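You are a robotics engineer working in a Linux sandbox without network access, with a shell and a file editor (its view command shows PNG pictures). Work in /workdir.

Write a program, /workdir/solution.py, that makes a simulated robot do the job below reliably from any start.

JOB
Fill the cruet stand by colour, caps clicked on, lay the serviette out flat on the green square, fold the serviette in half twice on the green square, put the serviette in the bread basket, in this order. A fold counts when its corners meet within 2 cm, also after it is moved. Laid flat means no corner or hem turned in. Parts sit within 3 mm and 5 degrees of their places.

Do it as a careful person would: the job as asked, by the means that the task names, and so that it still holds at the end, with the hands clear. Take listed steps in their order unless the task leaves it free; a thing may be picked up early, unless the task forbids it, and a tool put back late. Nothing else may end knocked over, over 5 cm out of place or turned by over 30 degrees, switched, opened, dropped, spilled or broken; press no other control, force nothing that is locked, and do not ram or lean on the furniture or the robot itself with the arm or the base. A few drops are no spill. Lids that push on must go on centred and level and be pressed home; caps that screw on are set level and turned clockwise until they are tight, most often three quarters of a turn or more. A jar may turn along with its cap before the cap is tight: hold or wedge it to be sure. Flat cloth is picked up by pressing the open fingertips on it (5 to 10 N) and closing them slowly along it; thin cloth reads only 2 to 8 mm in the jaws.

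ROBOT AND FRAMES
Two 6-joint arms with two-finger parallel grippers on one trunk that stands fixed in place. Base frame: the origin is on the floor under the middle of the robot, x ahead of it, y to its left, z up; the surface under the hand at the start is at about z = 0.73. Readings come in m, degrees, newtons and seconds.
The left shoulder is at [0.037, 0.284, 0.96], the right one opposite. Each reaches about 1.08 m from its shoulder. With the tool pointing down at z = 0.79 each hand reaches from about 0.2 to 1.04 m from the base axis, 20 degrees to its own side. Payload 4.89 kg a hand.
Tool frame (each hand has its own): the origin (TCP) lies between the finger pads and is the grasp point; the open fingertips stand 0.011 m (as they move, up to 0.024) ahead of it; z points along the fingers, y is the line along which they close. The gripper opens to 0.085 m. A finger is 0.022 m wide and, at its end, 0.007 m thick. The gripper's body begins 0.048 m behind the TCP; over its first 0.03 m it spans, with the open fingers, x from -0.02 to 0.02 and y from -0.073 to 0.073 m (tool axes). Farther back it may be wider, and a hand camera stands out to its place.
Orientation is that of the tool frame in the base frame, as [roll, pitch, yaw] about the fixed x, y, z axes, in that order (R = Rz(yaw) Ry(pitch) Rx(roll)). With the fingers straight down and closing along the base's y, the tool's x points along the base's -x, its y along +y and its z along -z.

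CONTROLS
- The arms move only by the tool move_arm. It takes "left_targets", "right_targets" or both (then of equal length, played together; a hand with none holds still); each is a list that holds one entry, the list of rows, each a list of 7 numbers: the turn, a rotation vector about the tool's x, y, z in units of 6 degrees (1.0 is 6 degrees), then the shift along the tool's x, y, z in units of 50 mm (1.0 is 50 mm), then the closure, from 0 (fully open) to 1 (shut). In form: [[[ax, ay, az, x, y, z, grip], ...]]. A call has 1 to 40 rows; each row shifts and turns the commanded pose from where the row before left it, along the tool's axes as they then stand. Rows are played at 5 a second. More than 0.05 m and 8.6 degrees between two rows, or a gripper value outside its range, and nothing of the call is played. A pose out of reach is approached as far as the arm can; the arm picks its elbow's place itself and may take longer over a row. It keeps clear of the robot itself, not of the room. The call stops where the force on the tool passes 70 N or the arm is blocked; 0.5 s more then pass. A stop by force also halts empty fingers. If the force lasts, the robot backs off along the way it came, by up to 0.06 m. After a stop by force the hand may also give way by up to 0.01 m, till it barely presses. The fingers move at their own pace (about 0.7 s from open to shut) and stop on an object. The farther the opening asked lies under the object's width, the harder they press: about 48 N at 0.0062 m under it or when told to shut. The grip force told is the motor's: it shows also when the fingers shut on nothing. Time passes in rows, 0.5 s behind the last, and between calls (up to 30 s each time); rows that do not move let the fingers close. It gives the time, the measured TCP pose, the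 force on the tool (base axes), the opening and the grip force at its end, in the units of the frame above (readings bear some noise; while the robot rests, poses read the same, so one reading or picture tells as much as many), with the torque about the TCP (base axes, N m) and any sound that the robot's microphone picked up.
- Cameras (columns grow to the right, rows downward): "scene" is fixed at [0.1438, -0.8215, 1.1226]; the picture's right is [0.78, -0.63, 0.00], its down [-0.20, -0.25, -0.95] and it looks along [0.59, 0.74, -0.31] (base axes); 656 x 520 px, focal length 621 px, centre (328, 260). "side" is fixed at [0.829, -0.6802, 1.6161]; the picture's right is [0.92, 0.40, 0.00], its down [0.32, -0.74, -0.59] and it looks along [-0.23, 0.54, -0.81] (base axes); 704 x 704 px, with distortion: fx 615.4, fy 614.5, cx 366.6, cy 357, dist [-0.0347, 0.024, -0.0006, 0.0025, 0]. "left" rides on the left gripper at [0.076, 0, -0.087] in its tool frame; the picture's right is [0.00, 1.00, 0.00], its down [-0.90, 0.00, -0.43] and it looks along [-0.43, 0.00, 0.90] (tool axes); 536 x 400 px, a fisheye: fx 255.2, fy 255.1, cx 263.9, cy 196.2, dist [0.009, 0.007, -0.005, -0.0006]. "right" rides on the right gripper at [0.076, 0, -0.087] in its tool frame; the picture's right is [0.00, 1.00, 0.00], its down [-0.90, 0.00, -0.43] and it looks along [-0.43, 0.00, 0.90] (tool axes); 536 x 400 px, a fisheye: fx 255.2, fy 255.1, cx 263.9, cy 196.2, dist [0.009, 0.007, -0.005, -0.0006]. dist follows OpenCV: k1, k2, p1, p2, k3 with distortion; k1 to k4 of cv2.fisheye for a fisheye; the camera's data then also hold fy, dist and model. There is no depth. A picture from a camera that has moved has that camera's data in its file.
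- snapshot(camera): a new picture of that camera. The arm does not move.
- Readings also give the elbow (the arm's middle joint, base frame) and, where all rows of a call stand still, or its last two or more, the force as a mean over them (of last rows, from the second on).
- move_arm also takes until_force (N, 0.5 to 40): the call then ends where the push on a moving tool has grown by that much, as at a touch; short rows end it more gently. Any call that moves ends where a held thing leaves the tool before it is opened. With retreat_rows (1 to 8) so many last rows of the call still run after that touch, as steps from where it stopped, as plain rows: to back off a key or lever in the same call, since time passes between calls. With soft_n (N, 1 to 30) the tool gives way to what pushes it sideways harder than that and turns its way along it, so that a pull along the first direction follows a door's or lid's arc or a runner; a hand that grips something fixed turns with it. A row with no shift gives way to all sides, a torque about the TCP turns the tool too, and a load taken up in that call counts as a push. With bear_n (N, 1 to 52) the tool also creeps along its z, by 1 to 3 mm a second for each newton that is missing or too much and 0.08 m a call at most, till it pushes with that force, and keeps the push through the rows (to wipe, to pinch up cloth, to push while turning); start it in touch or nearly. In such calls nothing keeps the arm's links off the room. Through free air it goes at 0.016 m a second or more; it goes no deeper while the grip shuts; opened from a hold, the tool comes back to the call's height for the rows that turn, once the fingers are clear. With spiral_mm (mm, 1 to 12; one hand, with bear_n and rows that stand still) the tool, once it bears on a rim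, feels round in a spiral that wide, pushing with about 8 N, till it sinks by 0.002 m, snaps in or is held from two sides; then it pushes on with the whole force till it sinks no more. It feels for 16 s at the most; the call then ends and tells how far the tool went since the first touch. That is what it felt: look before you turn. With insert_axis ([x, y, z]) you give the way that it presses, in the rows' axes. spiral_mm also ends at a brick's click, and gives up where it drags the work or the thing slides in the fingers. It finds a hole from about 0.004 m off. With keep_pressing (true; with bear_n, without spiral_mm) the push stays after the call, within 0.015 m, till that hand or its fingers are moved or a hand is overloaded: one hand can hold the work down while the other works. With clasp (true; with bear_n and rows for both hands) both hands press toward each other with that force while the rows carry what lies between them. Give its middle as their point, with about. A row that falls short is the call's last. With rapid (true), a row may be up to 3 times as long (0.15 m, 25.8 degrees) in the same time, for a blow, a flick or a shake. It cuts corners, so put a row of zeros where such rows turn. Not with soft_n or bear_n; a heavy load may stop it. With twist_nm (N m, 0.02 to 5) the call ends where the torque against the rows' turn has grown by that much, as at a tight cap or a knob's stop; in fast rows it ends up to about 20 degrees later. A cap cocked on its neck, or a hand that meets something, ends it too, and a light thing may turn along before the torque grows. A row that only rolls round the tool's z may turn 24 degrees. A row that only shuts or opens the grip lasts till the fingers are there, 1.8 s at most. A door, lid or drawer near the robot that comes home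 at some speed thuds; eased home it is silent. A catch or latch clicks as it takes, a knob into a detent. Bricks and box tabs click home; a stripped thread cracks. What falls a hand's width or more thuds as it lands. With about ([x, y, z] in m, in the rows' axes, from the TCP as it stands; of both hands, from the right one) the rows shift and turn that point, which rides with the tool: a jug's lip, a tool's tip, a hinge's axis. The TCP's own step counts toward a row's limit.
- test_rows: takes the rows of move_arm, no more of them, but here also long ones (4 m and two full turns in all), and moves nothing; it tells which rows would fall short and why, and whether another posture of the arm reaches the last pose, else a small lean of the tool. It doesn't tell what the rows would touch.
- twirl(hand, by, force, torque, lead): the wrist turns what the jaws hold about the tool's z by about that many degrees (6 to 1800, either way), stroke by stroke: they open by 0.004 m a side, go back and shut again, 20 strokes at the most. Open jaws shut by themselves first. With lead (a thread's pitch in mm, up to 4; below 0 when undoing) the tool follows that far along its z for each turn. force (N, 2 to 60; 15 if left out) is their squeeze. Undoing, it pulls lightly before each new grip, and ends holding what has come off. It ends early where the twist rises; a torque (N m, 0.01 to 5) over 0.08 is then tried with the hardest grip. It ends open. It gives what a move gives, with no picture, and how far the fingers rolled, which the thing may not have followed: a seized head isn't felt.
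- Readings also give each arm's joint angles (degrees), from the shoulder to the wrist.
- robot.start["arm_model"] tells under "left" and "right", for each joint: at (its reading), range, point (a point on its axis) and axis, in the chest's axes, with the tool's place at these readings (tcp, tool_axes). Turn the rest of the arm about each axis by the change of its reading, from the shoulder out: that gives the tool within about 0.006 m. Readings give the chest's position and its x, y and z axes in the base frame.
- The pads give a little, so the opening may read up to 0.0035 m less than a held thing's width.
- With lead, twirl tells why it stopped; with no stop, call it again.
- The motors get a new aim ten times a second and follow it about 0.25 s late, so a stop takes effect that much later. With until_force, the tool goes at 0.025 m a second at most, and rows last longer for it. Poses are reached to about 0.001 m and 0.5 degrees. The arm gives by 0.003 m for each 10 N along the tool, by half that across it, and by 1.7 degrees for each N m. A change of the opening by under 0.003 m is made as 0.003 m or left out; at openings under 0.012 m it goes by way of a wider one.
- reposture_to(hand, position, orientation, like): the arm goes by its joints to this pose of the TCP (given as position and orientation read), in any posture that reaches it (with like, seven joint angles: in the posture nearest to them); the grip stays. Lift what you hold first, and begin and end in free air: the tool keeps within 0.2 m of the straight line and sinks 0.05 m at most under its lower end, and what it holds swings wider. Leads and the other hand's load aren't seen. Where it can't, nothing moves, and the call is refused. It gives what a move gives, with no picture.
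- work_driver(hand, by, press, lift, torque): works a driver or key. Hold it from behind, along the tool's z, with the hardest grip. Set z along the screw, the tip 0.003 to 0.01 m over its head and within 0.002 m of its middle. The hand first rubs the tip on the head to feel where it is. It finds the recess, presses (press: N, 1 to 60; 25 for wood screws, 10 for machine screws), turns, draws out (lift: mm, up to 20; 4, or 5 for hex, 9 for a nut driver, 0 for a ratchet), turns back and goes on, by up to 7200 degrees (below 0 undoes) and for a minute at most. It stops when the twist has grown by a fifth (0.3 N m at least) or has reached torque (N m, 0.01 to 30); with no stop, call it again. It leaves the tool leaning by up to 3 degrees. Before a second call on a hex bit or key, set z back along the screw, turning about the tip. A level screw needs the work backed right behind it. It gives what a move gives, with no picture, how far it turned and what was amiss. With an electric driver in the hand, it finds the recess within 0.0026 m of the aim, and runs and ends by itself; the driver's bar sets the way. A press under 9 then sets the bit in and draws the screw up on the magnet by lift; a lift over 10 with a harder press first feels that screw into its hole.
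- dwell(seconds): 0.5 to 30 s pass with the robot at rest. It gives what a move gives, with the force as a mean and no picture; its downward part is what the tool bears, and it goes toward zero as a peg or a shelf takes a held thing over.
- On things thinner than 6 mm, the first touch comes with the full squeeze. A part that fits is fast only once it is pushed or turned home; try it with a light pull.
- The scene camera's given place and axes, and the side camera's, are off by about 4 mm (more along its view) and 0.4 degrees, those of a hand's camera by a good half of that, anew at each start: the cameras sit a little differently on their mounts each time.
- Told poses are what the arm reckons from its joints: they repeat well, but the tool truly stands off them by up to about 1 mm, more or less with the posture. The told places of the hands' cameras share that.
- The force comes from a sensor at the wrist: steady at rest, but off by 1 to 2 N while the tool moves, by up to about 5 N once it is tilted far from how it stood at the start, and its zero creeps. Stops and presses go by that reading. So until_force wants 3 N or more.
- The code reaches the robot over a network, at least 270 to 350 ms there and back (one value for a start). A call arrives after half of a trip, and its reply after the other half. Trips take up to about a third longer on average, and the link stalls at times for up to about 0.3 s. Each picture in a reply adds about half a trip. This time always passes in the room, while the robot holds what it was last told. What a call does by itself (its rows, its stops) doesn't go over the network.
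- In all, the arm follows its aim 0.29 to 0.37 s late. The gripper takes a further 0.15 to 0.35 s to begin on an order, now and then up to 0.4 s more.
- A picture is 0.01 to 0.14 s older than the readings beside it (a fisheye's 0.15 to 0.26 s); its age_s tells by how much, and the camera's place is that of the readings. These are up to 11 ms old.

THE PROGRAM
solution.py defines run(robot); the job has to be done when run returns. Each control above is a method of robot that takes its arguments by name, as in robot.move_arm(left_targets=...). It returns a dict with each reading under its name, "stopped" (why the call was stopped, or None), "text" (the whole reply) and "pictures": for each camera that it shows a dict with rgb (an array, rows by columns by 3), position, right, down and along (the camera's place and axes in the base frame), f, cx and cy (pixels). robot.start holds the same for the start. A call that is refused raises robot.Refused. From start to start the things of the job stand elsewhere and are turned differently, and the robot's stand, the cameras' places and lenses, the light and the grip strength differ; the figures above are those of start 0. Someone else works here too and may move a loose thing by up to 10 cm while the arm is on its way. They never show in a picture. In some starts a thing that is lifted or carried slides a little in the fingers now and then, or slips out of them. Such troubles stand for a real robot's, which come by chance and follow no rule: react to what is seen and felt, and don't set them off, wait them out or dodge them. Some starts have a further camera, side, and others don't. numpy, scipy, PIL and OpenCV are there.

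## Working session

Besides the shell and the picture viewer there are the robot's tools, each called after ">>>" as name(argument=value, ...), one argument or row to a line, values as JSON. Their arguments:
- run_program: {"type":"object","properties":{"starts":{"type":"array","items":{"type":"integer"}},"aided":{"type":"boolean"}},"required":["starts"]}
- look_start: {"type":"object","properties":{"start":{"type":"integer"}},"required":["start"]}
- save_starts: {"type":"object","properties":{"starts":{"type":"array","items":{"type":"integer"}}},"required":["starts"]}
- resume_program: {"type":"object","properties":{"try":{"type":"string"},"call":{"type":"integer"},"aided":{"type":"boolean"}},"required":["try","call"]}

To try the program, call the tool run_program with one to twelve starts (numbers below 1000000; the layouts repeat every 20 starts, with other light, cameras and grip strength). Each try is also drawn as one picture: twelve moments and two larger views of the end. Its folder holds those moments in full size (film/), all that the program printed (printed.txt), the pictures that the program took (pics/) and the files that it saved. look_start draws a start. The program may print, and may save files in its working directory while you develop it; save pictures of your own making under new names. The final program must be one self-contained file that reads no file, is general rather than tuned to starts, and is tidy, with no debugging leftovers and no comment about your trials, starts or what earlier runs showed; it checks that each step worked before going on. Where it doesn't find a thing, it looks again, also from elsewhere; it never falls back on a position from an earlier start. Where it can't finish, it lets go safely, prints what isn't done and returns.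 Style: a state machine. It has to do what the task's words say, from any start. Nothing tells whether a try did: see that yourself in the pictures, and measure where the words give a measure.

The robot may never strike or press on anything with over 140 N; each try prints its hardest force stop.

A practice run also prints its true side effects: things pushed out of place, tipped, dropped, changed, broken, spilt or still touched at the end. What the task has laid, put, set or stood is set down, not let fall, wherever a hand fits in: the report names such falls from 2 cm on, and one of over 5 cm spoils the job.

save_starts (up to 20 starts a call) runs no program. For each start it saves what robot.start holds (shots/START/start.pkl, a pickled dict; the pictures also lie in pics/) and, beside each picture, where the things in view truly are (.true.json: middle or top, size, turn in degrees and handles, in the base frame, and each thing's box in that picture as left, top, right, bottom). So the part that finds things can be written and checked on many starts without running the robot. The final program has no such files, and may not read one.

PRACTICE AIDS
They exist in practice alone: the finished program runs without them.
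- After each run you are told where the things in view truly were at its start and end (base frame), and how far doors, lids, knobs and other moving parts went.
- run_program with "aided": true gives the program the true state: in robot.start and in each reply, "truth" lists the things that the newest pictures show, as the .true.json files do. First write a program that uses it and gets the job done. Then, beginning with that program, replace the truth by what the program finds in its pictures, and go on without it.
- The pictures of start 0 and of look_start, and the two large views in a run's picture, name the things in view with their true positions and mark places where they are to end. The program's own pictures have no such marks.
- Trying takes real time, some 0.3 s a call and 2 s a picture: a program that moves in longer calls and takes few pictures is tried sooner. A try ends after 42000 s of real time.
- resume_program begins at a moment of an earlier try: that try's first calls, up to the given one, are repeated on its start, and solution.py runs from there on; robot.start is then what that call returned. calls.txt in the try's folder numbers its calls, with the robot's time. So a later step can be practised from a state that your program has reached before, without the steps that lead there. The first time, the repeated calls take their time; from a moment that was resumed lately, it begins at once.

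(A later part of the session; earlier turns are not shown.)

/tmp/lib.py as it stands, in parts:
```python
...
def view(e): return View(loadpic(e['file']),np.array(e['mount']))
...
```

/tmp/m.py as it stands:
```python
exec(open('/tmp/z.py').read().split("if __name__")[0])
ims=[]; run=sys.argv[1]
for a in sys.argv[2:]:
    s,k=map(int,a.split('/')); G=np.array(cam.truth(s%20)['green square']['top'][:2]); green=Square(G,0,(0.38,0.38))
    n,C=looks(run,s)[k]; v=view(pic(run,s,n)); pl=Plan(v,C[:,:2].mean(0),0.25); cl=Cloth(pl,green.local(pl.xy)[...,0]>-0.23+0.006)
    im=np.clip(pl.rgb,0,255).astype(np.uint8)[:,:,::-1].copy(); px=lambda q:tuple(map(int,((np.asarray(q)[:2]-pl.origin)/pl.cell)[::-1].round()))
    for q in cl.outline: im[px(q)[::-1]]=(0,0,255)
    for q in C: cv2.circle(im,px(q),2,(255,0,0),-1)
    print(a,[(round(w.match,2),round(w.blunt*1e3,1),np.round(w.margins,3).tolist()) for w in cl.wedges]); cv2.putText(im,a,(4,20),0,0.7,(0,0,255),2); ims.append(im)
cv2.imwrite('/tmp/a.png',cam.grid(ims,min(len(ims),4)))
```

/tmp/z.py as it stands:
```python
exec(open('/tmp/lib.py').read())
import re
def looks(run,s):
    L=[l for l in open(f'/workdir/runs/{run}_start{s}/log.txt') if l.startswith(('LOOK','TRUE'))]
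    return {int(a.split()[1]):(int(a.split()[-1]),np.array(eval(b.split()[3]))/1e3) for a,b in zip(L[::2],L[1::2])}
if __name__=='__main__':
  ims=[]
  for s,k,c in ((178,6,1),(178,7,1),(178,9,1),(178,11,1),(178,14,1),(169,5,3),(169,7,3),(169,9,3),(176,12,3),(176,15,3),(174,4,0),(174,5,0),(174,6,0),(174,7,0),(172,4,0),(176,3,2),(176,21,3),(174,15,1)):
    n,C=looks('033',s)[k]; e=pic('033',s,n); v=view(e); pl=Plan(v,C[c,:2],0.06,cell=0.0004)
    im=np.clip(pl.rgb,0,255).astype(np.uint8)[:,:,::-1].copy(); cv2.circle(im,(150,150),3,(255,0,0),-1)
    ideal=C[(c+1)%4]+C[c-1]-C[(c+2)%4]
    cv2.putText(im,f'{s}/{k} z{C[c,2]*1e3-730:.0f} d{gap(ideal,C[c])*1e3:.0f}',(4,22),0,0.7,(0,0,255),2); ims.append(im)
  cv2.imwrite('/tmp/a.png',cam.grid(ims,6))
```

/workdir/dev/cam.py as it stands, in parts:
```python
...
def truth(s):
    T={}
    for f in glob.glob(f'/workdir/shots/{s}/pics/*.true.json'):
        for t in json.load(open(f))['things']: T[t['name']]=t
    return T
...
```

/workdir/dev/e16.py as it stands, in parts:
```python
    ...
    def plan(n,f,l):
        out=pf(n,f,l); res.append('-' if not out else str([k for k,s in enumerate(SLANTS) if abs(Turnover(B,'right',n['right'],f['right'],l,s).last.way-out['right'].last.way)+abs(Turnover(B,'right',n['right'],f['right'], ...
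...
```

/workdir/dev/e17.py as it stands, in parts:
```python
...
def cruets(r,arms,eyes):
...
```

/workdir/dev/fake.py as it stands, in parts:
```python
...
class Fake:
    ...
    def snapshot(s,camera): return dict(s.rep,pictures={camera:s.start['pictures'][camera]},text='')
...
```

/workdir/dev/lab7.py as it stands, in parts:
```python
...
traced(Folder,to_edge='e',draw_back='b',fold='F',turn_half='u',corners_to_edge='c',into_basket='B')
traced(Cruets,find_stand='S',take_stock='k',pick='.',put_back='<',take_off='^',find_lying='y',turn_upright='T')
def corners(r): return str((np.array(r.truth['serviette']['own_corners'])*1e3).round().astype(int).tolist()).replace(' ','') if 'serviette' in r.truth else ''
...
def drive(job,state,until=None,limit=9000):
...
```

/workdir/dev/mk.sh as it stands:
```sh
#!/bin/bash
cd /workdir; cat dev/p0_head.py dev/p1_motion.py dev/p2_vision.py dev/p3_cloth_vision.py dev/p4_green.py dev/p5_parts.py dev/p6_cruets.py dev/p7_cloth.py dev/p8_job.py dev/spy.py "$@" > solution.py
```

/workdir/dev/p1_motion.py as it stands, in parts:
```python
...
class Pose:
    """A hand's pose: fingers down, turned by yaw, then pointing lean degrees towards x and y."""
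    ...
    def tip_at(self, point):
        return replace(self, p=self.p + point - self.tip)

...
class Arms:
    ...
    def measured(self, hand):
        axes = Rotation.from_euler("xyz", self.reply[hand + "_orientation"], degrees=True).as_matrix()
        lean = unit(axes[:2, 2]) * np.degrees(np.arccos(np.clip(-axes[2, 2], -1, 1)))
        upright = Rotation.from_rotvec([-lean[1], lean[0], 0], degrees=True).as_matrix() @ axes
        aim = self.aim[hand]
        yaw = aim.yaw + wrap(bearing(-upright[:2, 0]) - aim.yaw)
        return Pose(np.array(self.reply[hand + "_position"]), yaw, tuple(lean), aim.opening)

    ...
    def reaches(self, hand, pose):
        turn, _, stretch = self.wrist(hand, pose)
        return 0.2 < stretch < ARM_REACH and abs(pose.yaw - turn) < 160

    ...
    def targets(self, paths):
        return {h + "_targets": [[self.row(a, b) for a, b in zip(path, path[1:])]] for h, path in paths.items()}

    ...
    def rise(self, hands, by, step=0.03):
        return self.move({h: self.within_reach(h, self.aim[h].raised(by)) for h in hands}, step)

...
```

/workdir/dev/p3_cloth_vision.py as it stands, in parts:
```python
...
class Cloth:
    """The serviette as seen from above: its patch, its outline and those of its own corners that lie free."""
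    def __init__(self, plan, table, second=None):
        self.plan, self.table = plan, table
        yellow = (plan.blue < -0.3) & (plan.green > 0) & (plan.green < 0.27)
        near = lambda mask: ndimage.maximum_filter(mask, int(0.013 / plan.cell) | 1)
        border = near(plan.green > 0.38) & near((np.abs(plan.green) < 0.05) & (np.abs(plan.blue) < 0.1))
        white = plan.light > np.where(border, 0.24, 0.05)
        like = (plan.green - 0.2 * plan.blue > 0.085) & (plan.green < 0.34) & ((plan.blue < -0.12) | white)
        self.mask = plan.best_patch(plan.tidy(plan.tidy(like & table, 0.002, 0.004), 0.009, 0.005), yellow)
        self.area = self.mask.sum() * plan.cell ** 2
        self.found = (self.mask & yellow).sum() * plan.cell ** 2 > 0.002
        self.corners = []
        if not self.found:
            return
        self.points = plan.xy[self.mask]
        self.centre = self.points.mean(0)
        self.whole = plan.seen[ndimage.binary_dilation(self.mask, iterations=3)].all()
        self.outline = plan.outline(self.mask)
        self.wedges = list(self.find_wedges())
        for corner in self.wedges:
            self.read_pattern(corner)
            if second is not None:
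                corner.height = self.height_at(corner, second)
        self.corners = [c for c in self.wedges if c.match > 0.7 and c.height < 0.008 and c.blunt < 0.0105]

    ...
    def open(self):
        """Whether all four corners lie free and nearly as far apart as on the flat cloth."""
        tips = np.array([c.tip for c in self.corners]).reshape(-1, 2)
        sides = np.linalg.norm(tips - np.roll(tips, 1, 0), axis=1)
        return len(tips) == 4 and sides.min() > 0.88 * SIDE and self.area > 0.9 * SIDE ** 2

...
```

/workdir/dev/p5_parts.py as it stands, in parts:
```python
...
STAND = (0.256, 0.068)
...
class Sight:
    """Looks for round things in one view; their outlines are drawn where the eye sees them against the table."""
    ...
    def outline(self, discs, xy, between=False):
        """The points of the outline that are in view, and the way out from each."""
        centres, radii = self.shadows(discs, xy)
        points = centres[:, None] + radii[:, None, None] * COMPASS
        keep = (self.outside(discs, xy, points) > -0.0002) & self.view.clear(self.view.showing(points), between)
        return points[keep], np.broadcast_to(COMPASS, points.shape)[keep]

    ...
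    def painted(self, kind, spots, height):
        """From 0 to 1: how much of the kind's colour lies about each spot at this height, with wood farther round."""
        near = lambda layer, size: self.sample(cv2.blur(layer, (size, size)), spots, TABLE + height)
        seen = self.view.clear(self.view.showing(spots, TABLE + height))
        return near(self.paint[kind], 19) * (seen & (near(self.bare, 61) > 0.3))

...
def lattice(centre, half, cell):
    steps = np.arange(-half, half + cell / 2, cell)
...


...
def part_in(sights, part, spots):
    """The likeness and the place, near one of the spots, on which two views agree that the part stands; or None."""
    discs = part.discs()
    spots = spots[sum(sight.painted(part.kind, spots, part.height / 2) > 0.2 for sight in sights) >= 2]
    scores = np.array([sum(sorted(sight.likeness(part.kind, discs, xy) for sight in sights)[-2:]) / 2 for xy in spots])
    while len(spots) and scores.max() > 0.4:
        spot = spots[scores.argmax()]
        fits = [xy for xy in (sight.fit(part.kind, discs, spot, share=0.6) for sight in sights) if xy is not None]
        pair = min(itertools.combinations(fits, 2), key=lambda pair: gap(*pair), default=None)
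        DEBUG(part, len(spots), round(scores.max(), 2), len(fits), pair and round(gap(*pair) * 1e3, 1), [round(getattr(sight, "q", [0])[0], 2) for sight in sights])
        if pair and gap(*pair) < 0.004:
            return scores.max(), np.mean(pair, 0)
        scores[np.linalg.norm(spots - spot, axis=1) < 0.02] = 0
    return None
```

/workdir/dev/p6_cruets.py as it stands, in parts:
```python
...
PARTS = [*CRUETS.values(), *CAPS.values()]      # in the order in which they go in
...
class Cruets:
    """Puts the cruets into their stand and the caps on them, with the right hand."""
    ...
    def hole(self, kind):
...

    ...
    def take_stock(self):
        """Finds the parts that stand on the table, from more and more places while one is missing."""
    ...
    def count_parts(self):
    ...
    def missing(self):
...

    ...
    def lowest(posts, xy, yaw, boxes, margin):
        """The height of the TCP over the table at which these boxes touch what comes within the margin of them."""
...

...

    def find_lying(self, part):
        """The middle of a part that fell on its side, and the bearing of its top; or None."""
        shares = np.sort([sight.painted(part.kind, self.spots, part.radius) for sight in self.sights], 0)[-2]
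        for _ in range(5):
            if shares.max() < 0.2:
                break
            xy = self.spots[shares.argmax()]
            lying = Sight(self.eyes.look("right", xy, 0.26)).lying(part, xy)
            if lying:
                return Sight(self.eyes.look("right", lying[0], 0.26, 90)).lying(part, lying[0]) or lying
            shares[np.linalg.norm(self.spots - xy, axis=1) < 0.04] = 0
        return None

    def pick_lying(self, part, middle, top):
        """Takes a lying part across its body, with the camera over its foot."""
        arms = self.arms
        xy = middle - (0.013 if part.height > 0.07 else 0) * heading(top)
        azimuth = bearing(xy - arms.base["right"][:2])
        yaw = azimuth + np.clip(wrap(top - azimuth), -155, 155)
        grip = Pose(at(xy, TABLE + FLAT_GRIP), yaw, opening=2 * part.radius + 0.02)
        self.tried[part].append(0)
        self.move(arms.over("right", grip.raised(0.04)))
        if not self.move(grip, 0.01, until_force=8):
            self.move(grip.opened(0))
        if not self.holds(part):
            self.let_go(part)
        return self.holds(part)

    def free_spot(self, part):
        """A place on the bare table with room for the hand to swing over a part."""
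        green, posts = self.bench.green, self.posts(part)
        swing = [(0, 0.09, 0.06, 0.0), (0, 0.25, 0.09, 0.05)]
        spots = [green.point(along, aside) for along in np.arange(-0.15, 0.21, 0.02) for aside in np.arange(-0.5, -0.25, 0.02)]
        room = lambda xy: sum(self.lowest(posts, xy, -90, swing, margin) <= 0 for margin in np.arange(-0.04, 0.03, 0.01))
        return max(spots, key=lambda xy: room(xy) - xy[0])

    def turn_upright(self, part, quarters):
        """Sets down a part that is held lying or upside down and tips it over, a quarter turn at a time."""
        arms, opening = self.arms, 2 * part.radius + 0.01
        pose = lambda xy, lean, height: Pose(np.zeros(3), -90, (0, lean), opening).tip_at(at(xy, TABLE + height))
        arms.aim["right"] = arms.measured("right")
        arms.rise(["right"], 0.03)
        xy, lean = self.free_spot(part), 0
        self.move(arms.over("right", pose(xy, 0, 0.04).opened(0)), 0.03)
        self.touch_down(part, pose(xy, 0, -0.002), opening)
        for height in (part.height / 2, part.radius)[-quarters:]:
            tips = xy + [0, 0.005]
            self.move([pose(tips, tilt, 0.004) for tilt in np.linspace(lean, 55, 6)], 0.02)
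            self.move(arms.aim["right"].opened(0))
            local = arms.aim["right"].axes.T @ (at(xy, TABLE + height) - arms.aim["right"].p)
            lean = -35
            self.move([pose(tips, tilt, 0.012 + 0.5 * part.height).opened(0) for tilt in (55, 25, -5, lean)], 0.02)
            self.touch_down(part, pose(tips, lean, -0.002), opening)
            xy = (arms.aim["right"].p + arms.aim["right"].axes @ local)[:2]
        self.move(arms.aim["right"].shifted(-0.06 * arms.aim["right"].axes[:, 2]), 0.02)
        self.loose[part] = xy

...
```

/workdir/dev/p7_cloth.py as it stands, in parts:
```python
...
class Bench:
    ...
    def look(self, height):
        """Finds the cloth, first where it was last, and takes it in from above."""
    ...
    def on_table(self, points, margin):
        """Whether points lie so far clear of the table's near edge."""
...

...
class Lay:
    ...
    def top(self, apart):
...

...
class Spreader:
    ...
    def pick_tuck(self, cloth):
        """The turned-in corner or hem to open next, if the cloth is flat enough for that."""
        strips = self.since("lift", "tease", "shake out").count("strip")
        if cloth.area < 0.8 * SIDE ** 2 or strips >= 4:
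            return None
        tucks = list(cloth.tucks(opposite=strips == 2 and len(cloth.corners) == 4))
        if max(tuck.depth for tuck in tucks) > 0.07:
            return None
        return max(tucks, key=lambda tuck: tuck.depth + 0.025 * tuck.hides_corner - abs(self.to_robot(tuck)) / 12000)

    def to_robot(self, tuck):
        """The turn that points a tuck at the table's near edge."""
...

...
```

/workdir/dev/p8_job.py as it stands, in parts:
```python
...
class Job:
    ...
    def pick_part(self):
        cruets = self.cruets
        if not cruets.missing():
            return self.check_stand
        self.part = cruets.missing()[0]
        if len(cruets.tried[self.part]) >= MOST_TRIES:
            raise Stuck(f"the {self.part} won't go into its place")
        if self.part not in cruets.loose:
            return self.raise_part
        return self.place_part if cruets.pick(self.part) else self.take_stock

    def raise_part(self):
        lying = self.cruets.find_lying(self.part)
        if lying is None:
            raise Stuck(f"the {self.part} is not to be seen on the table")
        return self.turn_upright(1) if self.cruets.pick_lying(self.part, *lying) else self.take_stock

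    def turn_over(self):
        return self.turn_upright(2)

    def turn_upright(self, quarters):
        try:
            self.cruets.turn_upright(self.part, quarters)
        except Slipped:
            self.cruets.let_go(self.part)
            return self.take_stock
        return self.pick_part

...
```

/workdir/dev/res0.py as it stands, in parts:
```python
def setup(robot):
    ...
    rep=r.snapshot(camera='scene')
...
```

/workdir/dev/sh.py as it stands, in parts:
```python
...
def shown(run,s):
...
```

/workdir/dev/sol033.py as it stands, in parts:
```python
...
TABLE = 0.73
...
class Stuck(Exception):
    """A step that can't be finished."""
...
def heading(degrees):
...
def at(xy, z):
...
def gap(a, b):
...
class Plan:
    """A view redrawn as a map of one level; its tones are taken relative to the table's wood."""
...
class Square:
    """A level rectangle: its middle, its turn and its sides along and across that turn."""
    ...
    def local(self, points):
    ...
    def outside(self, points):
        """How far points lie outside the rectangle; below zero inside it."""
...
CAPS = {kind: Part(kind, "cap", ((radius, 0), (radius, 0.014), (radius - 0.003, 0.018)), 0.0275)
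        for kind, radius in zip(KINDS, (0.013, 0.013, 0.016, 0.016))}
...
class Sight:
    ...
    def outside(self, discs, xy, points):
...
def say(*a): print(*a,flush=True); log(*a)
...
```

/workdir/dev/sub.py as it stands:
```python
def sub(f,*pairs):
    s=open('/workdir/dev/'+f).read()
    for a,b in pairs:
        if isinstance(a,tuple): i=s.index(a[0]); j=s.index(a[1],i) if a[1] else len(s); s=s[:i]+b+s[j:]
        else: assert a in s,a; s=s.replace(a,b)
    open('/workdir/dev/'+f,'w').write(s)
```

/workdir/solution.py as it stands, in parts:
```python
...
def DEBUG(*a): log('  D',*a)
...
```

```bash
cd /workdir; python - <<'EOF'
import sys; sys.path.insert(0,'dev')
from sub import sub
sub('p3_cloth_vision.py',
 (('        near = lambda mask:','        like = (plan.green - 0.2'),'''        near = lambda layer: ndimage.maximum_filter(layer, int(0.013 / plan.cell) | 1)
        wood = near(plan.light * ((plan.green < 0.085) & (plan.blue > -0.1)))
        white = plan.light > 0.05 + wood * near(plan.green > 0.38)      # brighter than where wood blurs into green
'''))
EOF
python /tmp/m.py 048 216/22 216/23 216/28 216/13 | cut -c1-250; python /tmp/reg.py 045 048 > /tmp/reg2.txt; grep "DIFF\|NOT" /tmp/reg2.txt; grep '^F 2 turn' /tmp/reg2.txt | awk '{print $6,$12,$13}' | tr '\n' ';'
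```

```text
216/22 [(np.float64(0.89), np.float64(3.5), [0.026, 0.024]), (np.float64(0.86), np.float64(4.6), [0.034, 0.024]), (np.float64(0.92), np.float64(3.2), [0.033, 0.034]), (np.float64(0.85), np.float64(3.0), [0.026, 0.034])]
216/23 [(np.float64(0.88), np.float64(3.2), [0.026, 0.024]), (np.float64(0.87), np.float64(4.1), [0.034, 0.024]), (np.float64(0.92), np.float64(3.6), [0.033, 0.034]), (np.float64(0.86), np.float64(0.8), [0.024, 0.034])]
216/28 [(np.float64(0.9), np.float64(1.9), [0.026, 0.026]), (np.float64(0.9), np.float64(4.0), [0.034, 0.026]), (np.float64(0.6), np.float64(4.8), [0.036, 0.034]), (np.float64(0.48), np.float64(4.7), [0.026, 0.036])]
216/13 [(np.float64(0.61), np.float64(3.7), [0.03, 0.026]), (np.float64(0.87), np.float64(5.5), [0.033, 0.034]), (np.float64(0.91), np.float64(4.2), [0.032, 0.036]), (np.float64(0.51), np.float64(7.3), [0.026, 0.02])]
DIFF 045 181 2 tease (2, False, False, False, False) (1, 0, 0, 0, 0)
DIFF 045 181 15 strip (4, True, True, False, False) (3, 0, 0, 0, 0)
DIFF 045 182 5 square_ (3, False, False, False, False) (4, 1, 1, 0, 0)
DIFF 045 183 11 into_ba (1, False, False, False, False) (1, 0, 0, 0, 1)
DIFF 045 184 12 square_ (4, True, False, False, False) (4, 1, 1, 0, 0)
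DIFF 045 196 1 heap (2, False, False, False, False) (1, 0, 0, 0, 0)
DIFF 045 196 10 spin (4, False, False, False, False) (3, 0, 0, 0, 0)
DIFF 045 196 19 turn_ha (4, False, False, False, False) (4, 0, 0, 1, 0)
DIFF 048 204 6 lift_an (1, False, False, False, False) (2, 0, 0, 0, 0)
DIFF 048 208 1 pick (0, False, False, False, False) (1, 0, 0, 0, 0)
DIFF 048 216 2 tease (1, False, False, False, False) (2, 0, 0, 0, 0)
DIFF 048 216 11 spin (3, False, False, False, False) (4, 0, 0, 0, 0)
DIFF 048 216 14 strip (2, False, False, False, False) (3, 0, 0, 0, 0)
DIFF 048 216 22 strip (3, False, False, False, False) (4, 1, 1, 0, 0)
DIFF 048 216 23 strip (3, False, False, False, False) (4, 1, 1, 0, 0)
DIFF 048 216 29 to_edge (3, False, False, False, False) (2, 0, 0, 0, 0)
DIFF 048 217 10 square_ (3, False, False, False, False) (4, 1, 1, 0, 0)
DIFF 048 217 18 corners (0, False, False, False, False) (1, 0, 0, 0, 0)
DIFF 048 218 3 lift_an (2, False, False, False, False) (1, 0, 0, 0, 0)
DIFF 048 219 14 into_ba (3, False, False, False, True) (2, 0, 0, 0, 1)
180 -3 3;181 -3 3;182 -4 5;183 -3 4;184 -6 7;185 -2 2;186 -2 4;187 -2 3;189 -3 6;192 -2 3;194 -3 3;196 -3 5;202 -3 4;204 -4 4;208 -3 4;210 -2 3;213 -2 4;215 -3 4;216 -3 5;217 -3 5;218 -3 4;219 -2 2;
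```

```bash
cd /workdir; python - <<'EOF'
import sys; sys.path.insert(0,'dev')
from sub import sub
sub('p7_cloth.py',
 ('''        return max(tucks, key=lambda tuck: tuck.depth + 0.025 * tuck.hides_corner - abs(self.to_robot(tuck)) / 12000)
''','''        handy = lambda tuck: 0.02 * tuck.hides_corner - abs(self.to_robot(tuck)) / 12000
        return max(tucks, key=lambda tuck: tuck.depth + handy(tuck) * (1 if strips < 2 else 0.3))
'''))
sub('p5_parts.py',
 ('''        """From 0 to 1: how much of the kind's colour lies about each spot at this height, with wood farther round."""''',
  '''        """From 0 to 1: how much of the kind's colour lies about each spot at this height, with wood farther round."""'''),
 ("        return near(self.paint[kind], 19) * (seen & (near(self.bare, 61) > 0.3))",
  "        return near(self.paint[kind], 19) * (1 - near(self.paint[kind], 61)) * (seen & (near(self.bare, 61) > 0.3))"),
 ("part.height / 2) > 0.2 for sight in sights) >= 2]","part.height / 2) > 0.15 for sight in sights) >= 2]"))
sub('p6_cruets.py',
 (('    def find_lying(self, part):','    def pick_lying('),'''    def search(self, part):
        """Looks from right above wherever the part's colour shows, and notes its place if it stands there.

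        If it lies on its side, returns its middle and the bearing of its top."""
        shares = np.sort([sight.painted(part.kind, self.spots, part.radius) for sight in self.sights], 0)[-2:].mean(0)
        for _ in range(8):
            xy = self.spots[shares.argmax()]
            apart = np.linalg.norm(self.spots - xy, axis=1)
            first = Sight(self.eyes.look("right", xy, 0.26))
            lying = first.lying(part, xy)
            second = Sight(self.eyes.look("right", lying[0] if lying else xy, 0.26, 90))
            standing = part_in([first, second], part, self.spots[apart < 0.07])
            if standing:
                self.loose[part] = standing[1]
                break
            if lying:
                return second.lying(part, lying[0]) or lying
            shares[apart < 0.05] = 0
            if shares.max() < 0.1:
                break
        return None

'''),
 (('    def free_spot(self, part):','    def turn_upright('),'''    def free_spot(self, part):
        """A place on the bare table with room to swing the hand over a part, and for the forearm to the right of it."""
        posts, spots = self.posts(part), lattice(self.stand.centre + [0, 0.24], 0.3, 0.02)
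        needs = (((0, 0), [(0, 0.09, 0.06, 0.0), (0, 0.25, 0.09, 0.05)]), ((-0.15, -0.3), [(0, 0.16, 0.2, 0.09)]))
        room = lambda xy: sum(all(self.lowest(posts, xy + offset, -90, boxes, margin) <= 0 for offset, boxes in needs)
                              for margin in np.arange(-0.04, 0.03, 0.01))
        return max(spots[self.bench.on_table(spots, 0.06)], key=lambda xy: room(xy) - gap(xy, self.stand.centre - [0.15, 0]))

'''))
sub('p8_job.py',
 ("            return self.raise_part\n","            return self.search_part\n"),
 (('    def raise_part(self):','    def turn_over(self):'),'''    def search_part(self):
        lying = self.cruets.search(self.part)
        if lying:
            return self.turn_upright(1) if self.cruets.pick_lying(self.part, *lying) else self.take_stock
        if self.part not in self.cruets.loose:
            raise Stuck(f"the {self.part} is not to be seen on the table")
        return self.pick_part

'''))
EOF
sed -i "s/find_lying='y'/search='y'/" dev/lab7.py
cat > /tmp/stock.py <<'EOF'
exec(open('/tmp/lib.py').read())
exec(''.join(open('/workdir/dev/'+f).read() for f in('p6_cruets.py',)))
import glob,types
for run in sys.argv[1:]:
  for d in sorted(glob.glob(f'/workdir/runs/{run}_start*')):
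    s=int(d.split('start')[-1]); sh=shown(run,s); G=np.array(cam.truth(s%20)['green square']['top'][:2]); green=Square(G,0,(0.38,0.38))
    for st,grp in itertools.groupby(sh,key=lambda e:e['state']):
        if st!='take_stock': continue
        grp=list(grp); T=grp[-1]['truth']; bk=cam.truth(s%20)['basket']['top'][:2]
        bench=types.SimpleNamespace(arms=None,eyes=None,green=green,basket=Square(bk,0,(0.2,0.2)),on_table=lambda p,m:green.local(p)[...,0]>-0.23+m)
        c=Cruets(bench); c.stand=Square(T['cruet stand']['centre'][:2],T['cruet stand']['yaw'],STAND)
        c.home={p:np.array(T[str(p)]['centre'][:2]) for p in PARTS if T[str(p)]['foot_top_z'][0]>0.735}
        c.sights=[Sight(view(e)) for e in grp]; ok=c.count_parts()
        err=max([gap(xy,T[str(p)]['centre']) for p,xy in c.loose.items()],default=0)
        pl=Plan(c.sights[2].view,c.stand.centre+[-0.11,0.28],0.3,cell=0.002); cl=Cloth(pl,bench.on_table(pl.xy,0.006)); c.heap=cl.outline[::8]
        out=''
        for p in c.missing():
            if p not in c.loose:
                sh_=np.sort([x.painted(p.kind,c.spots,p.radius) for x in c.sights],0)[-2:].mean(0)
                for _ in range(4):
                    xy=c.spots[sh_.argmax()]; out+=f' {p} cand {sh_.max():.2f} d{gap(xy,T[str(p)]["centre"])*1e3:.0f};'; sh_[np.linalg.norm(c.spots-xy,axis=1)<0.05]=0
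        print(run,s,grp[0]['n'],len(grp),ok,len(c.missing()),'err',round(err*1e3,1),'free',(c.free_spot(c.missing()[0])-c.stand.centre).round(2),out)
EOF
time python /tmp/stock.py 048 033
```

```text
048 202 28 3 True 8 err 1.8 free [0.3  0.24] 
048 204 26 3 True 8 err 1.1 free [0.14 0.26] 
048 204 131 3 True 2 err 73.1 free [-0.16  0.  ] 
048 204 154 3 True 2 err 80.8 free [-0.16  0.  ] 
048 208 26 3 True 8 err 1.2 free [0.14 0.2 ] 
048 208 82 3 True 4 err 1.0 free [-0.16  0.54] 
048 210 28 3 True 8 err 2.1 free [0.14 0.22] 
048 210 80 3 True 6 err 2.0 free [-0.16  0.54] 
048 210 88 3 True 6 err 2.0 free [-0.16  0.54] 
048 210 169 3 True 2 err 0.9 free [-0.16 -0.06] 
048 211 27 7 False 8 err 1.2 free [0.14 0.22]  oil cruet cand 0.67 d6; oil cruet cand 0.49 d602; oil cruet cand 0.48 d655; oil cruet cand 0.43 d455;
048 213 30 3 True 8 err 1.0 free [0.24 0.36] 
048 213 119 3 True 3 err 1.2 free [-0.16  0.02] 
048 214 28 3 True 8 err 1.7 free [0.12 0.24] 
048 214 120 3 True 2 err 1.5 free [-0.16 -0.06] 
048 214 161 3 True 1 err 2.1 free [-0.16  0.  ] 
048 214 192 7 True 1 err 1.6 free [-0.16  0.  ] 
048 214 231 7 True 1 err 1.4 free [-0.16  0.  ] 
048 215 26 3 True 8 err 2.3 free [0.14 0.24] 
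048 216 26 3 True 8 err 1.0 free [0.3  0.28] 
048 217 26 3 True 8 err 1.8 free [0.3  0.24] 
048 218 26 4 True 8 err 2.2 free [0.14 0.22] 
048 219 26 3 True 8 err 1.5 free [0.14 0.26] 
048 219 55 3 True 8 err 1.6 free [0.14 0.26] 
048 219 133 3 True 4 err 1.4 free [-0.16  0.52] 
033 168 26 3 True 8 err 1.5 free [0.14 0.2 ] 
033 168 93 3 True 5 err 3.1 free [-0.16  0.52] 
033 169 26 3 True 8 err 2.1 free [0.22 0.24] 
033 170 28 3 True 8 err 1.9 free [0.14 0.22] 
033 171 27 3 True 8 err 2.4 free [0.14 0.22] 
033 171 117 3 True 2 err 2.2 free [-0.16  0.  ] 
033 172 28 3 True 8 err 2.0 free [0.12 0.24] 
033 172 55 3 True 8 err 2.1 free [0.14 0.22] 
033 172 107 3 True 6 err 2.2 free [-0.16  0.54] 
033 173 30 3 True 8 err 1.1 free [0.24 0.36] 
033 174 28 3 True 8 err 1.5 free [0.12 0.24] 
033 175 26 3 True 8 err 2.8 free [0.14 0.24] 
033 175 148 3 True 1 err 200.0 free [-0.14  0.  ] 
033 175 169 7 True 1 err 55.4 free [-0.14  0.  ] 
033 175 204 7 True 1 err 1.0 free [-0.14  0.  ] 
033 175 220 7 True 1 err 3.5 free [-0.14  0.  ] 
033 176 26 3 True 8 err 1.7 free [0.3  0.28] 
033 177 26 3 True 8 err 1.5 free [0.3  0.24] 
033 178 26 3 True 8 err 1.8 free [0.14 0.22] 
033 179 26 3 True 8 err 2.6 free [0.14 0.26] 
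033 179 58 3 True 8 err 1.8 free [0.14 0.26] 
real	8m25.823s
user	6m18.664s
sys	0m0.745s
```

```bash
cd /workdir; grep -n "STATE\|  D \|left the tool" runs/048_start204/log.txt | cut -c1-150 | sed -n '58,100p'; python - <<'EOF'
import json
sh=json.load(open('runs/048_start204/shown.json'))
for e in sh:
    if 118<e['n']<165: print(e['n'],e['state'],[(k,t['centre'],t['tilt']) for k,t in e['truth'].items() if k in('salt cap','pepper cap')])
EOF
```

```text
163:  D pre vinegar cap 80 [-0.2  1. ]
166:STATE place_part vinegar cap call 99
167:  D carry [12, 12, 12, 12, 23, 27, 30, 30, 67, 67, 67]
170:  D sits [-0.8 -0.2]
171:  D carry [75, 120, 120]
174:  D hover vinegar cap [-0.2 -0.6]
177:  D short 1.6 1.6
179:  D snap 0.1
182:STATE press_cap  call 108
186:  D proud -0.5 
188:STATE pick_part vinegar cap call 112
192:  D pre salt cap 0 [1.5 0.8]
195:STATE place_part salt cap call 116
196:  D carry [12, 48, 67, 67, 67, 67, 67, 67, 67, 67, 67]
197:#117 t1061 c246.5 mv  stopped in row 5 (right hand): the held thing left the tool; the commanded pose is now the measured one R[0.4318, -0.4323, 0
198:STATE put_back  call 117
202:STATE find_stand  call 119
208:  D stand 1.0
215:  D sightings 16
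216:STATE take_stock  call 129
224:  D salt cap 108 0.98 3 0.3 [np.float64(1.02), np.float64(0.93), np.float64(0.75)]
225:  D pepper cap 524 0.9 3 0.0 [np.float64(0.92), np.float64(1.02), np.float64(1.0)]
226:STATE pick_part salt cap call 135
230:  D pre salt cap -30 [ 1.5 -0.1]
233:STATE place_part salt cap call 139
234:  D carry [12, 12, 12, 12, 12, 12, 12, 12, 12, 12, 33, 36]
235:#140 t1241 c296.0 mv  stopped in row 13 (right hand): the held thing left the tool; the commanded pose is now the measured one R[0.5224, -0.3439, 
236:STATE put_back  call 140
240:STATE find_stand  call 142
246:  D stand 1.0
253:  D sightings 16
254:STATE take_stock  call 152
262:  D salt cap 97 1.0 3 1.0 [np.float64(1.02), np.float64(0.89), np.float64(0.67)]
263:  D pepper cap 604 0.93 3 0.2 [np.float64(0.9), np.float64(1.02), np.float64(1.0)]
264:STATE pick_part salt cap call 158
268:  D pre salt cap 80 [-0.   3.4]
271:STATE place_part salt cap call 162
272:  D carry [12, 12, 12, 12, 12, 12, 33]
275:  D sits [-0.5  0.1]
276:  D carry [75, 75, 75]
279:  D hover salt cap [-0.2  0.4]
283:  D short 8.9 8.8
284:STATE turn_over  call 169
121 find_stand [('salt cap', [0.414, -0.464, 0.739], 0), ('pepper cap', [0.448, -0.147, 0.739], 0)]
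123 find_stand [('salt cap', [0.414, -0.464, 0.739], 0), ('pepper cap', [0.448, -0.147, 0.739], 0)]
125 find_stand [('salt cap', [0.414, -0.464, 0.739], 0), ('pepper cap', [0.448, -0.147, 0.739], 0)]
127 find_stand [('salt cap', [0.414, -0.464, 0.739], 0), ('pepper cap', [0.448, -0.147, 0.739], 0)]
129 find_stand [('salt cap', [0.414, -0.464, 0.739], 0), ('pepper cap', [0.448, -0.147, 0.739], 0)]
131 take_stock [('salt cap', [0.414, -0.464, 0.739], 0), ('pepper cap', [0.448, -0.147, 0.739], 0)]
133 take_stock [('salt cap', [0.414, -0.464, 0.739], 0), ('pepper cap', [0.448, -0.147, 0.739], 0)]
135 take_stock [('salt cap', [0.414, -0.464, 0.739], 0), ('pepper cap', [0.448, -0.147, 0.739], 0)]
137 pick_part [('salt cap', [0.414, -0.464, 0.739], 0), ('pepper cap', [0.448, -0.147, 0.739], 0)]
144 find_stand [('salt cap', [0.485, -0.444, 0.739], 180), ('pepper cap', [0.448, -0.147, 0.739], 0)]
146 find_stand [('salt cap', [0.485, -0.444, 0.739], 180), ('pepper cap', [0.448, -0.147, 0.739], 0)]
148 find_stand [('salt cap', [0.485, -0.444, 0.739], 180), ('pepper cap', [0.448, -0.147, 0.739], 0)]
150 find_stand [('salt cap', [0.485, -0.444, 0.739], 180), ('pepper cap', [0.448, -0.147, 0.739], 0)]
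152 find_stand [('salt cap', [0.485, -0.444, 0.739], 180), ('pepper cap', [0.448, -0.147, 0.739], 0)]
154 take_stock [('salt cap', [0.485, -0.444, 0.739], 180), ('pepper cap', [0.448, -0.147, 0.739], 0)]
156 take_stock [('salt cap', [0.485, -0.444, 0.739], 180), ('pepper cap', [0.448, -0.147, 0.739], 0)]
158 take_stock [('salt cap', [0.485, -0.444, 0.739], 180), ('pepper cap', [0.448, -0.147, 0.739], 0)]
160 pick_part [('salt cap', [0.485, -0.444, 0.739], 180), ('pepper cap', [0.448, -0.147, 0.739], 0)]
164 place_part [('salt cap', [0.511, -0.326, 0.772], 180), ('pepper cap', [0.448, -0.147, 0.739], 0)]
```

```bash
cd /workdir; python - <<'EOF'
import sys; sys.path.insert(0,'dev')
from sub import sub
sub('p6_cruets.py',
 (('    def free_spot(self, part):','        arms.aim["right"] = arms.measured("right")\n        arms.rise(["right"], 0.03)'),'''    def free_spot(self, part):
        """A place on the bare table with room to swing the hand over a part, and for the forearm to the right of it."""
        posts, spots = self.posts(part), lattice(self.stand.centre + [0, 0.24], 0.3, 0.02)
        spots = [xy for xy in spots[self.bench.on_table(spots, 0.06) & (spots[:, 0] < self.stand.centre[0] + 0.2)]
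                 if all(self.arms.reaches("right", self.tipping(xy, lean, 0)) for lean in (-35, 0, 55))]
        needs = (((0, 0), [(0, 0.09, 0.06, 0.0), (0, 0.25, 0.09, 0.05)]), ((-0.15, -0.3), [(0, 0.16, 0.2, 0.09)]))
        room = lambda xy: sum(all(self.lowest(posts, xy + offset, -90, boxes, margin) <= 0 for offset, boxes in needs)
                              for margin in np.arange(-0.04, 0.03, 0.01))
        return max(spots, key=lambda xy: room(xy) - gap(xy, self.stand.centre - [0.15, 0]))

    @staticmethod
    def tipping(xy, lean, height, opening=0.0):
        """Fingers that close along x and point lean degrees to the left, with their tips at a height over xy."""
        return Pose(np.zeros(3), -90, (0, lean), opening).tip_at(at(xy, TABLE + height))

    def turn_upright(self, part, quarters):
        """Sets down a part that is held lying or upside down and tips it over, a quarter turn at a time."""
        arms, opening = self.arms, 2 * part.radius + 0.01
        pose = lambda xy, lean, height: self.tipping(xy, lean, height, opening)
'''))
EOF
cat dev/mkmounts.py; python dev/mkmounts.py 048; cat > dev/e30.py <<'EOF'
def run(robot):
    r,job=setup(robot); c=job.cruets; T=r.truth
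    job.bench.basket=Square((0.803,-0.42),0,(0.2,0.2))
    c.stand=Square(T['cruet stand']['centre'][:2],T['cruet stand']['yaw'],STAND)
    job.part=CAPS['pepper']; c.home={p:c.hole(p.kind) for p in PARTS if p!=job.part}; c.loose={job.part:np.array([0.533,-0.449])}; c.tried[job.part]=[-90,-120]
    c.heap=np.array([0.581,-0.086])+np.array([heading(a)*[0.075,0.125] for a in range(0,360,6)])
    t=time.time(); say('spot',c.free_spot(job.part),time.time()-t)
    st=job.turn_over(); r.snapshot(camera='scene'); say(st.__name__,r.truth['pepper cap'],c.loose)
    c.take_stock(); say('stock',c.loose); c.loose={}; spots=lattice(c.stand.centre+[0,0.1],0.4,0.004); c.spots=spots[job.bench.on_table(spots,0)&(c.stand.outside(spots)>0.008)]
    say(drive(job,job.pick_part,until=job.check_cloth),''.join(STORY))
EOF
dev/mk.sh dev/lab7.py dev/mounts.py dev/res0.py dev/e30.py; grep -n "^17[4-8]\b\|^ *17[4-8]" runs/048_start214/calls.txt | cut -c1-140
```

```text
import json,glob,sys
M={}
for f in sorted(glob.glob(f'/workdir/runs/{sys.argv[1]}_start*/shown.json')):
    sh=json.load(open(f)); m={h:[round(x,5) for x in [e for e in sh if e['hand']==h][-1]['mount']] for h in('left','right')}
    M[tuple([e for e in sh if 'cruet stand' in e['truth']][-1]['truth']['cruet stand']['centre'][:2])]=m
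open('/workdir/dev/mounts.py','w').write('MOUNTS='+repr(M)+'\n')
174:174 420.9 s move_arm
175:175 423.1 s move_arm
176:176 440.7 s move_arm
177:177 441.9 s move_arm
178:178 447.8 s move_arm
```

>>> resume_program(
  try="048_start214",
  call=176,
  aided=true,
)

```text
start 214: the program ran to its end; ended at 561 s after 47 calls; force stops 0; side effects: none; picture: runs/049_start214/film.png
truly, at the start (base frame, m): cruet stand middle [0.653, -0.423, 0.742], turned -90.0 degrees; oil cruet middle [0.521, -0.503, 0.78], turned -91.0 degrees; vinegar cruet middle [0.487, -0.199, 0.78], turned -60.0 degrees; salt cruet middle [0.528, -0.316, 0.757], turned -115.0 degrees; pepper cruet middle [0.576, -0.468, 0.757], turned -79.0 degrees; oil cap middle [0.516, -0.38, 0.739], turned 155.0 degrees; vinegar cap middle [0.58, -0.386, 0.739], turned -94.0 degrees; salt cap middle [0.459, -0.564, 0.739], turned 161.0 degrees; pepper cap middle [0.464, -0.33, 0.739], turned -164.0 degrees; serviette middle [0.581, -0.086, 0.747], its own corners [[0.581, -0.032, 0.731], [0.512, -0.067, 0.732], [0.584, -0.213, 0.731], [0.647, -0.037, 0.732]], 30% lying open; green square top [0.65, 0.25, 0.73], turned -90.0 degrees; basket top [0.803, -0.42, 0.734], turned -90.0 degrees; bread basket middle [0.803, -0.42, 0.75], turned -90.0 degrees
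truly, at the end (base frame, m): cruet stand middle [0.655, -0.421, 0.742], turned -93.0 degrees; oil cruet middle [0.66, -0.328, 0.788], turned -84.0 degrees; vinegar cruet middle [0.657, -0.394, 0.788], turned -34.0 degrees; salt cruet middle [0.654, -0.457, 0.765], turned -101.0 degrees; pepper cruet middle [0.651, -0.517, 0.765], turned -152.0 degrees; oil cap middle [0.66, -0.328, 0.838], turned 155.0 degrees; vinegar cap middle [0.657, -0.394, 0.838], turned 176.0 degrees; salt cap middle [0.654, -0.457, 0.793], turned 145.0 degrees; pepper cap middle [0.651, -0.517, 0.793], turned 44.0 degrees; serviette middle [0.581, -0.086, 0.747], its own corners [[0.581, -0.032, 0.731], [0.512, -0.067, 0.732], [0.584, -0.213, 0.731], [0.647, -0.037, 0.732]], 30% lying open; green square top [0.65, 0.25, 0.73], turned -90.0 degrees; basket top [0.803, -0.42, 0.734], turned -90.0 degrees; bread basket middle [0.803, -0.42, 0.75], turned -90.0 degrees
spot [ 0.494 -0.421] 0.7017822265625
pick_part {'name': 'pepper cap', 'centre': [0.493, -0.413, 0.739], 'size': [0.032, 0.032, 0.018], 'yaw': 77.0, 'tilt': 0, 'foot_top_z': [0.73, 0.748]} {Part(kind='pepper', name='cap', profile=((0.016, 0), (0.016, 0.014), (0.013000000000000001, 0.018)), grip=0.0275): array([ 0.49474044, -0.41105464])}
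stock {Part(kind='pepper', name='cap', profile=((0.016, 0), (0.016, 0.014), (0.013000000000000001, 0.018)), grip=0.0275): array([ 0.49421205, -0.41305187])}
ok Tky.
```

```bash
cd /workdir; grep -c "leant\|blocked" runs/049_start214/log.txt; grep "  D \|STATE" runs/049_start214/log.txt | cut -c1-140 | head -30; grep -h ARCEND -A0 runs/048_start215/log.txt runs/048_start204/log.txt runs/048_start202/log.txt; grep -h "^TRUE" runs/048_start215/log.txt | tail -6;  grep -h "^TRUE" runs/048_start204/log.txt | tail -6
```

```text
0
  D pepper cap 698 1.0 3 1.0 [np.float64(1.02), np.float64(1.02), np.float64(1.0)]
STATE pick_part pepper cap call 23
STATE search_part pepper cap call 23
  D lying pepper cap [ 0.494 -0.414] 0 [ 0.011 -0.003] 79 78
  D pepper cap 81 1.0 2 0.2 [np.float64(1.03), np.float64(1.03)]
STATE pick_part pepper cap call 27
  D pre pepper cap -60 [-0.6  0.4]
STATE place_part pepper cap call 31
  D carry [12, 12, 12, 12, 12, 12, 12, 12, 12, 12, 12, 33, 36]
  D sits [-0.1  0.4]
  D carry [36, 75, 75]
  D hover pepper cap [ 1.3 -0.4]
  D short 7.8 1.2
  D snap -0.1
STATE press_cap  call 41
  D proud -0.1 
STATE pick_part pepper cap call 45
STATE check_stand  call 45
  D doubtful []
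ARCEND [[639,429,755],[643,156,762],[653,153,731],[641,440,731]]
--
ARCEND [[645,230,733],[630,236,761],[631,236,762],[646,230,731]]
--
ARCEND [[708,-425,785],[700,-417,778],[698,-426,786],[710,-426,785]]
--
ARCEND [[645,449,731],[640,443,760],[635,165,757],[637,157,731]]
--
ARCEND [[644,235,731],[645,238,734],[636,238,759],[640,240,759]]
--
ARCEND [[724,-430,787],[728,-431,789],[724,-432,790],[722,-431,790]]
--
ARCEND [[739,281,757],[737,7,761],[746,3,737],[743,287,731]]
--
ARCEND [[735,85,734],[734,99,757],[738,98,759],[732,86,731]]
--
ARCEND [[802,-577,784],[813,-582,790],[812,-582,791],[802,-574,780]]
TRUE 0.5 0.738 [[642,439,732],[649,153,732],[653,153,731],[641,440,731]] sides [2, 286, 4, 287] diags 286 287
TRUE 0.51 0.737 [[719,259,731],[437,193,732],[437,189,731],[721,260,731]] sides [2, 290, 4, 293] diags 291 292
TRUE 0.5 0.738 [[638,228,732],[352,228,722],[357,224,717],[640,229,731]] sides [2, 286, 8, 283] diags 281 288
TRUE 0.26 0.749 [[645,230,732],[639,229,746],[640,229,749],[646,230,731]] sides [1, 15, 3, 19] diags 18 17
TRUE 0.26 0.748 [[350,236,727],[349,251,728],[343,242,731],[351,235,725]] sides [2, 15, 11, 12] diags 10 16
TRUE 0.26 0.752 [[703,-441,736],[694,-427,737],[696,-437,742],[702,-442,735]] sides [2, 17, 11, 10] diags 10 17
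TRUE 0.5 0.745 [[646,449,731],[643,450,733],[640,159,738],[638,156,731]] sides [293, 4, 291, 8] diags 290 294
TRUE 0.51 0.744 [[722,266,731],[722,270,733],[440,195,737],[438,195,731]] sides [293, 4, 292, 6] diags 291 294
TRUE 0.51 0.744 [[644,236,731],[644,239,733],[351,226,736],[359,228,716]] sides [286, 4, 293, 22] diags 293 286
TRUE 0.26 0.75 [[645,236,731],[646,239,734],[646,236,736],[643,239,746]] sides [15, 4, 4, 11] diags 5 12
TRUE 0.26 0.749 [[350,241,719],[350,240,728],[347,241,730],[348,243,741]] sides [22, 9, 4, 11] diags 11 13
TRUE 0.26 0.765 [[717,-449,735],[723,-449,738],[721,-449,740],[720,-443,749]] sides [16, 7, 3, 11] diags 6 13
```

```bash
cd /workdir; python - <<'EOF'
import json
for s in (218,219):
  sh=json.load(open(f'runs/048_start{s}/shown.json')); last=None
  for e in sh:
    t=e['truth'].get('cruet stand')
    if t and (t['centre'],t['yaw'])!=last: print(s,e['n'],e['state'],t['centre'],t['yaw']); last=(t['centre'],t['yaw'])
EOF
grep -h "D hover\|D short\|D proud" runs/048_start219/log.txt runs/048_start218/log.txt | tr '\n' ';' | sed 's/  D //g' | cut -c1-1800
```

```text
218 3 survey [0.586, -0.313, 0.742] -97.0
218 47 pick_part [0.585, -0.312, 0.742] -97.0
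218 60 pick_part [0.585, -0.31, 0.742] -100.0
218 102 pick_part [0.585, -0.309, 0.742] -100.0
218 120 pick_part [0.586, -0.309, 0.742] -100.0
219 3 survey [0.59, -0.438, 0.742] -88.0
219 38 place_part [0.598, -0.437, 0.742] -89.0
219 86 pick_part [0.598, -0.437, 0.742] -93.0
219 191 pick_part [0.599, -0.437, 0.742] -93.0
hover oil cruet [8.6 1.2];hover oil cruet [-0.2 -0.1];short 0.1 0.1;hover vinegar cruet [-0.1  0.3];short 18.8 4.9;hover salt cruet [-3.1  0.3];short -0.1 -0.1;hover pepper cruet [-6.2  0.2];short 0.3 0.3;hover oil cap [11.8  0.3];hover oil cap [ 0.3 -0.2];short 1.6 1.6;proud -0.4 ;hover vinegar cap [-0.1 -0.4];short 7.7 1.0;proud -0.4 ;hover salt cap [-0.  -0.4];short 1.3 1.3;proud -0.5 ;hover pepper cap [ 0.1 -0. ];short 1.6 1.6;proud -0.5 ;hover oil cruet [ 0.3 -0.1];short 14.6 0.0;hover vinegar cruet [-0.2  1.6];short 13.9 0.0;hover salt cruet [-2.6  3.9];short 0.0 0.0;hover pepper cruet [-4.1  2.4];short -0.3 -0.3;hover oil cap [ 7.1 -0. ];short 8.2 1.3;proud -0.8 ;hover vinegar cap [ 0.8 -0.3];short 7.5 0.8;proud -0.9 ;hover salt cap [-2.4  0.9];short 1.5 1.5;proud -0.7 ;hover pepper cap [-4.   1.1];short 7.9 1.0;proud -0.9 ;
```

```bash
cd /workdir; python - <<'EOF'
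s=open('dev/p0_head.py').read()
if not s.startswith('"""'):
    s='''"""Fills the cruet stand, lays the serviette flat, folds it twice and puts it in the bread basket.

Job, at the end of this file, is the state machine. Everything is found in the pictures of the hands' cameras,
and each step is checked by touch or by a new picture before the next one is chosen.
Lengths are in metres, angles in degrees and places in the base frame, unless a comment says otherwise.
"""
'''+s
    open('dev/p0_head.py','w').write(s)
EOF
cat > dev/final.sh <<'EOF'
#!/bin/bash
cd /workdir; cat dev/p0_head.py dev/p1_motion.py dev/p2_vision.py dev/p3_cloth_vision.py dev/p4_green.py dev/p5_parts.py dev/p6_cruets.py dev/p7_cloth.py dev/p8_job.py | grep -v DEBUG | python -c "
import sys,re; s=sys.stdin.read(); s=re.sub(r'\n{4,}','\n\n\n',s); s=re.sub(r'(?<!\n)\n\n(# -----)',r'\n\n\n\1',s); print(s.rstrip())" > solution.py
EOF
chmod +x dev/final.sh; dev/final.sh; wc solution.py; python - <<'EOF'
import ast,re,collections
src=open('/workdir/solution.py').read(); t=ast.parse(src)
words=collections.Counter(re.findall(r'[A-Za-z_]\w*',re.sub(r'""".*?"""|#[^\n]*','',src,flags=re.S)))
for n in ast.walk(t):
    if isinstance(n,(ast.FunctionDef,ast.ClassDef)) and words[n.name]<2 and not n.name.startswith('__'): print('unused',n.name)
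    if isinstance(n,ast.FunctionDef):
        names=[x for x in ast.walk(n) if isinstance(x,ast.Name)]
        st={x.id for x in names if isinstance(x.ctx,ast.Store)}|{a.arg for a in n.args.args}; ld={x.id for x in names if isinstance(x.ctx,ast.Load)}
        if st-ld-{'_','self'}: print('unused local',n.name,st-ld-{'_','self'})
for n in t.body:
    if isinstance(n,ast.Assign):
        for x in ast.walk(n.targets[0]):
            if isinstance(x,ast.Name) and words[x.id]<2: print('unused const',x.id)
attrs=collections.Counter((x.attr,type(x.ctx).__name__) for x in ast.walk(t) if isinstance(x,ast.Attribute))
print([a for (a,c) in attrs if c=='Store' and not attrs[a,'Load']])
L=src.split('\n'); print(collections.Counter(min(len(l)//10*10,140) for l in L if len(l)>110))
EOF
awk 'length>125{print NR": "length}' solution.py | wc -l
```

```text
  2124  12808 109022 solution.py
unused const CHECK
[]
Counter({110: 96, 120: 40, 130: 10, 140: 1})
19
```

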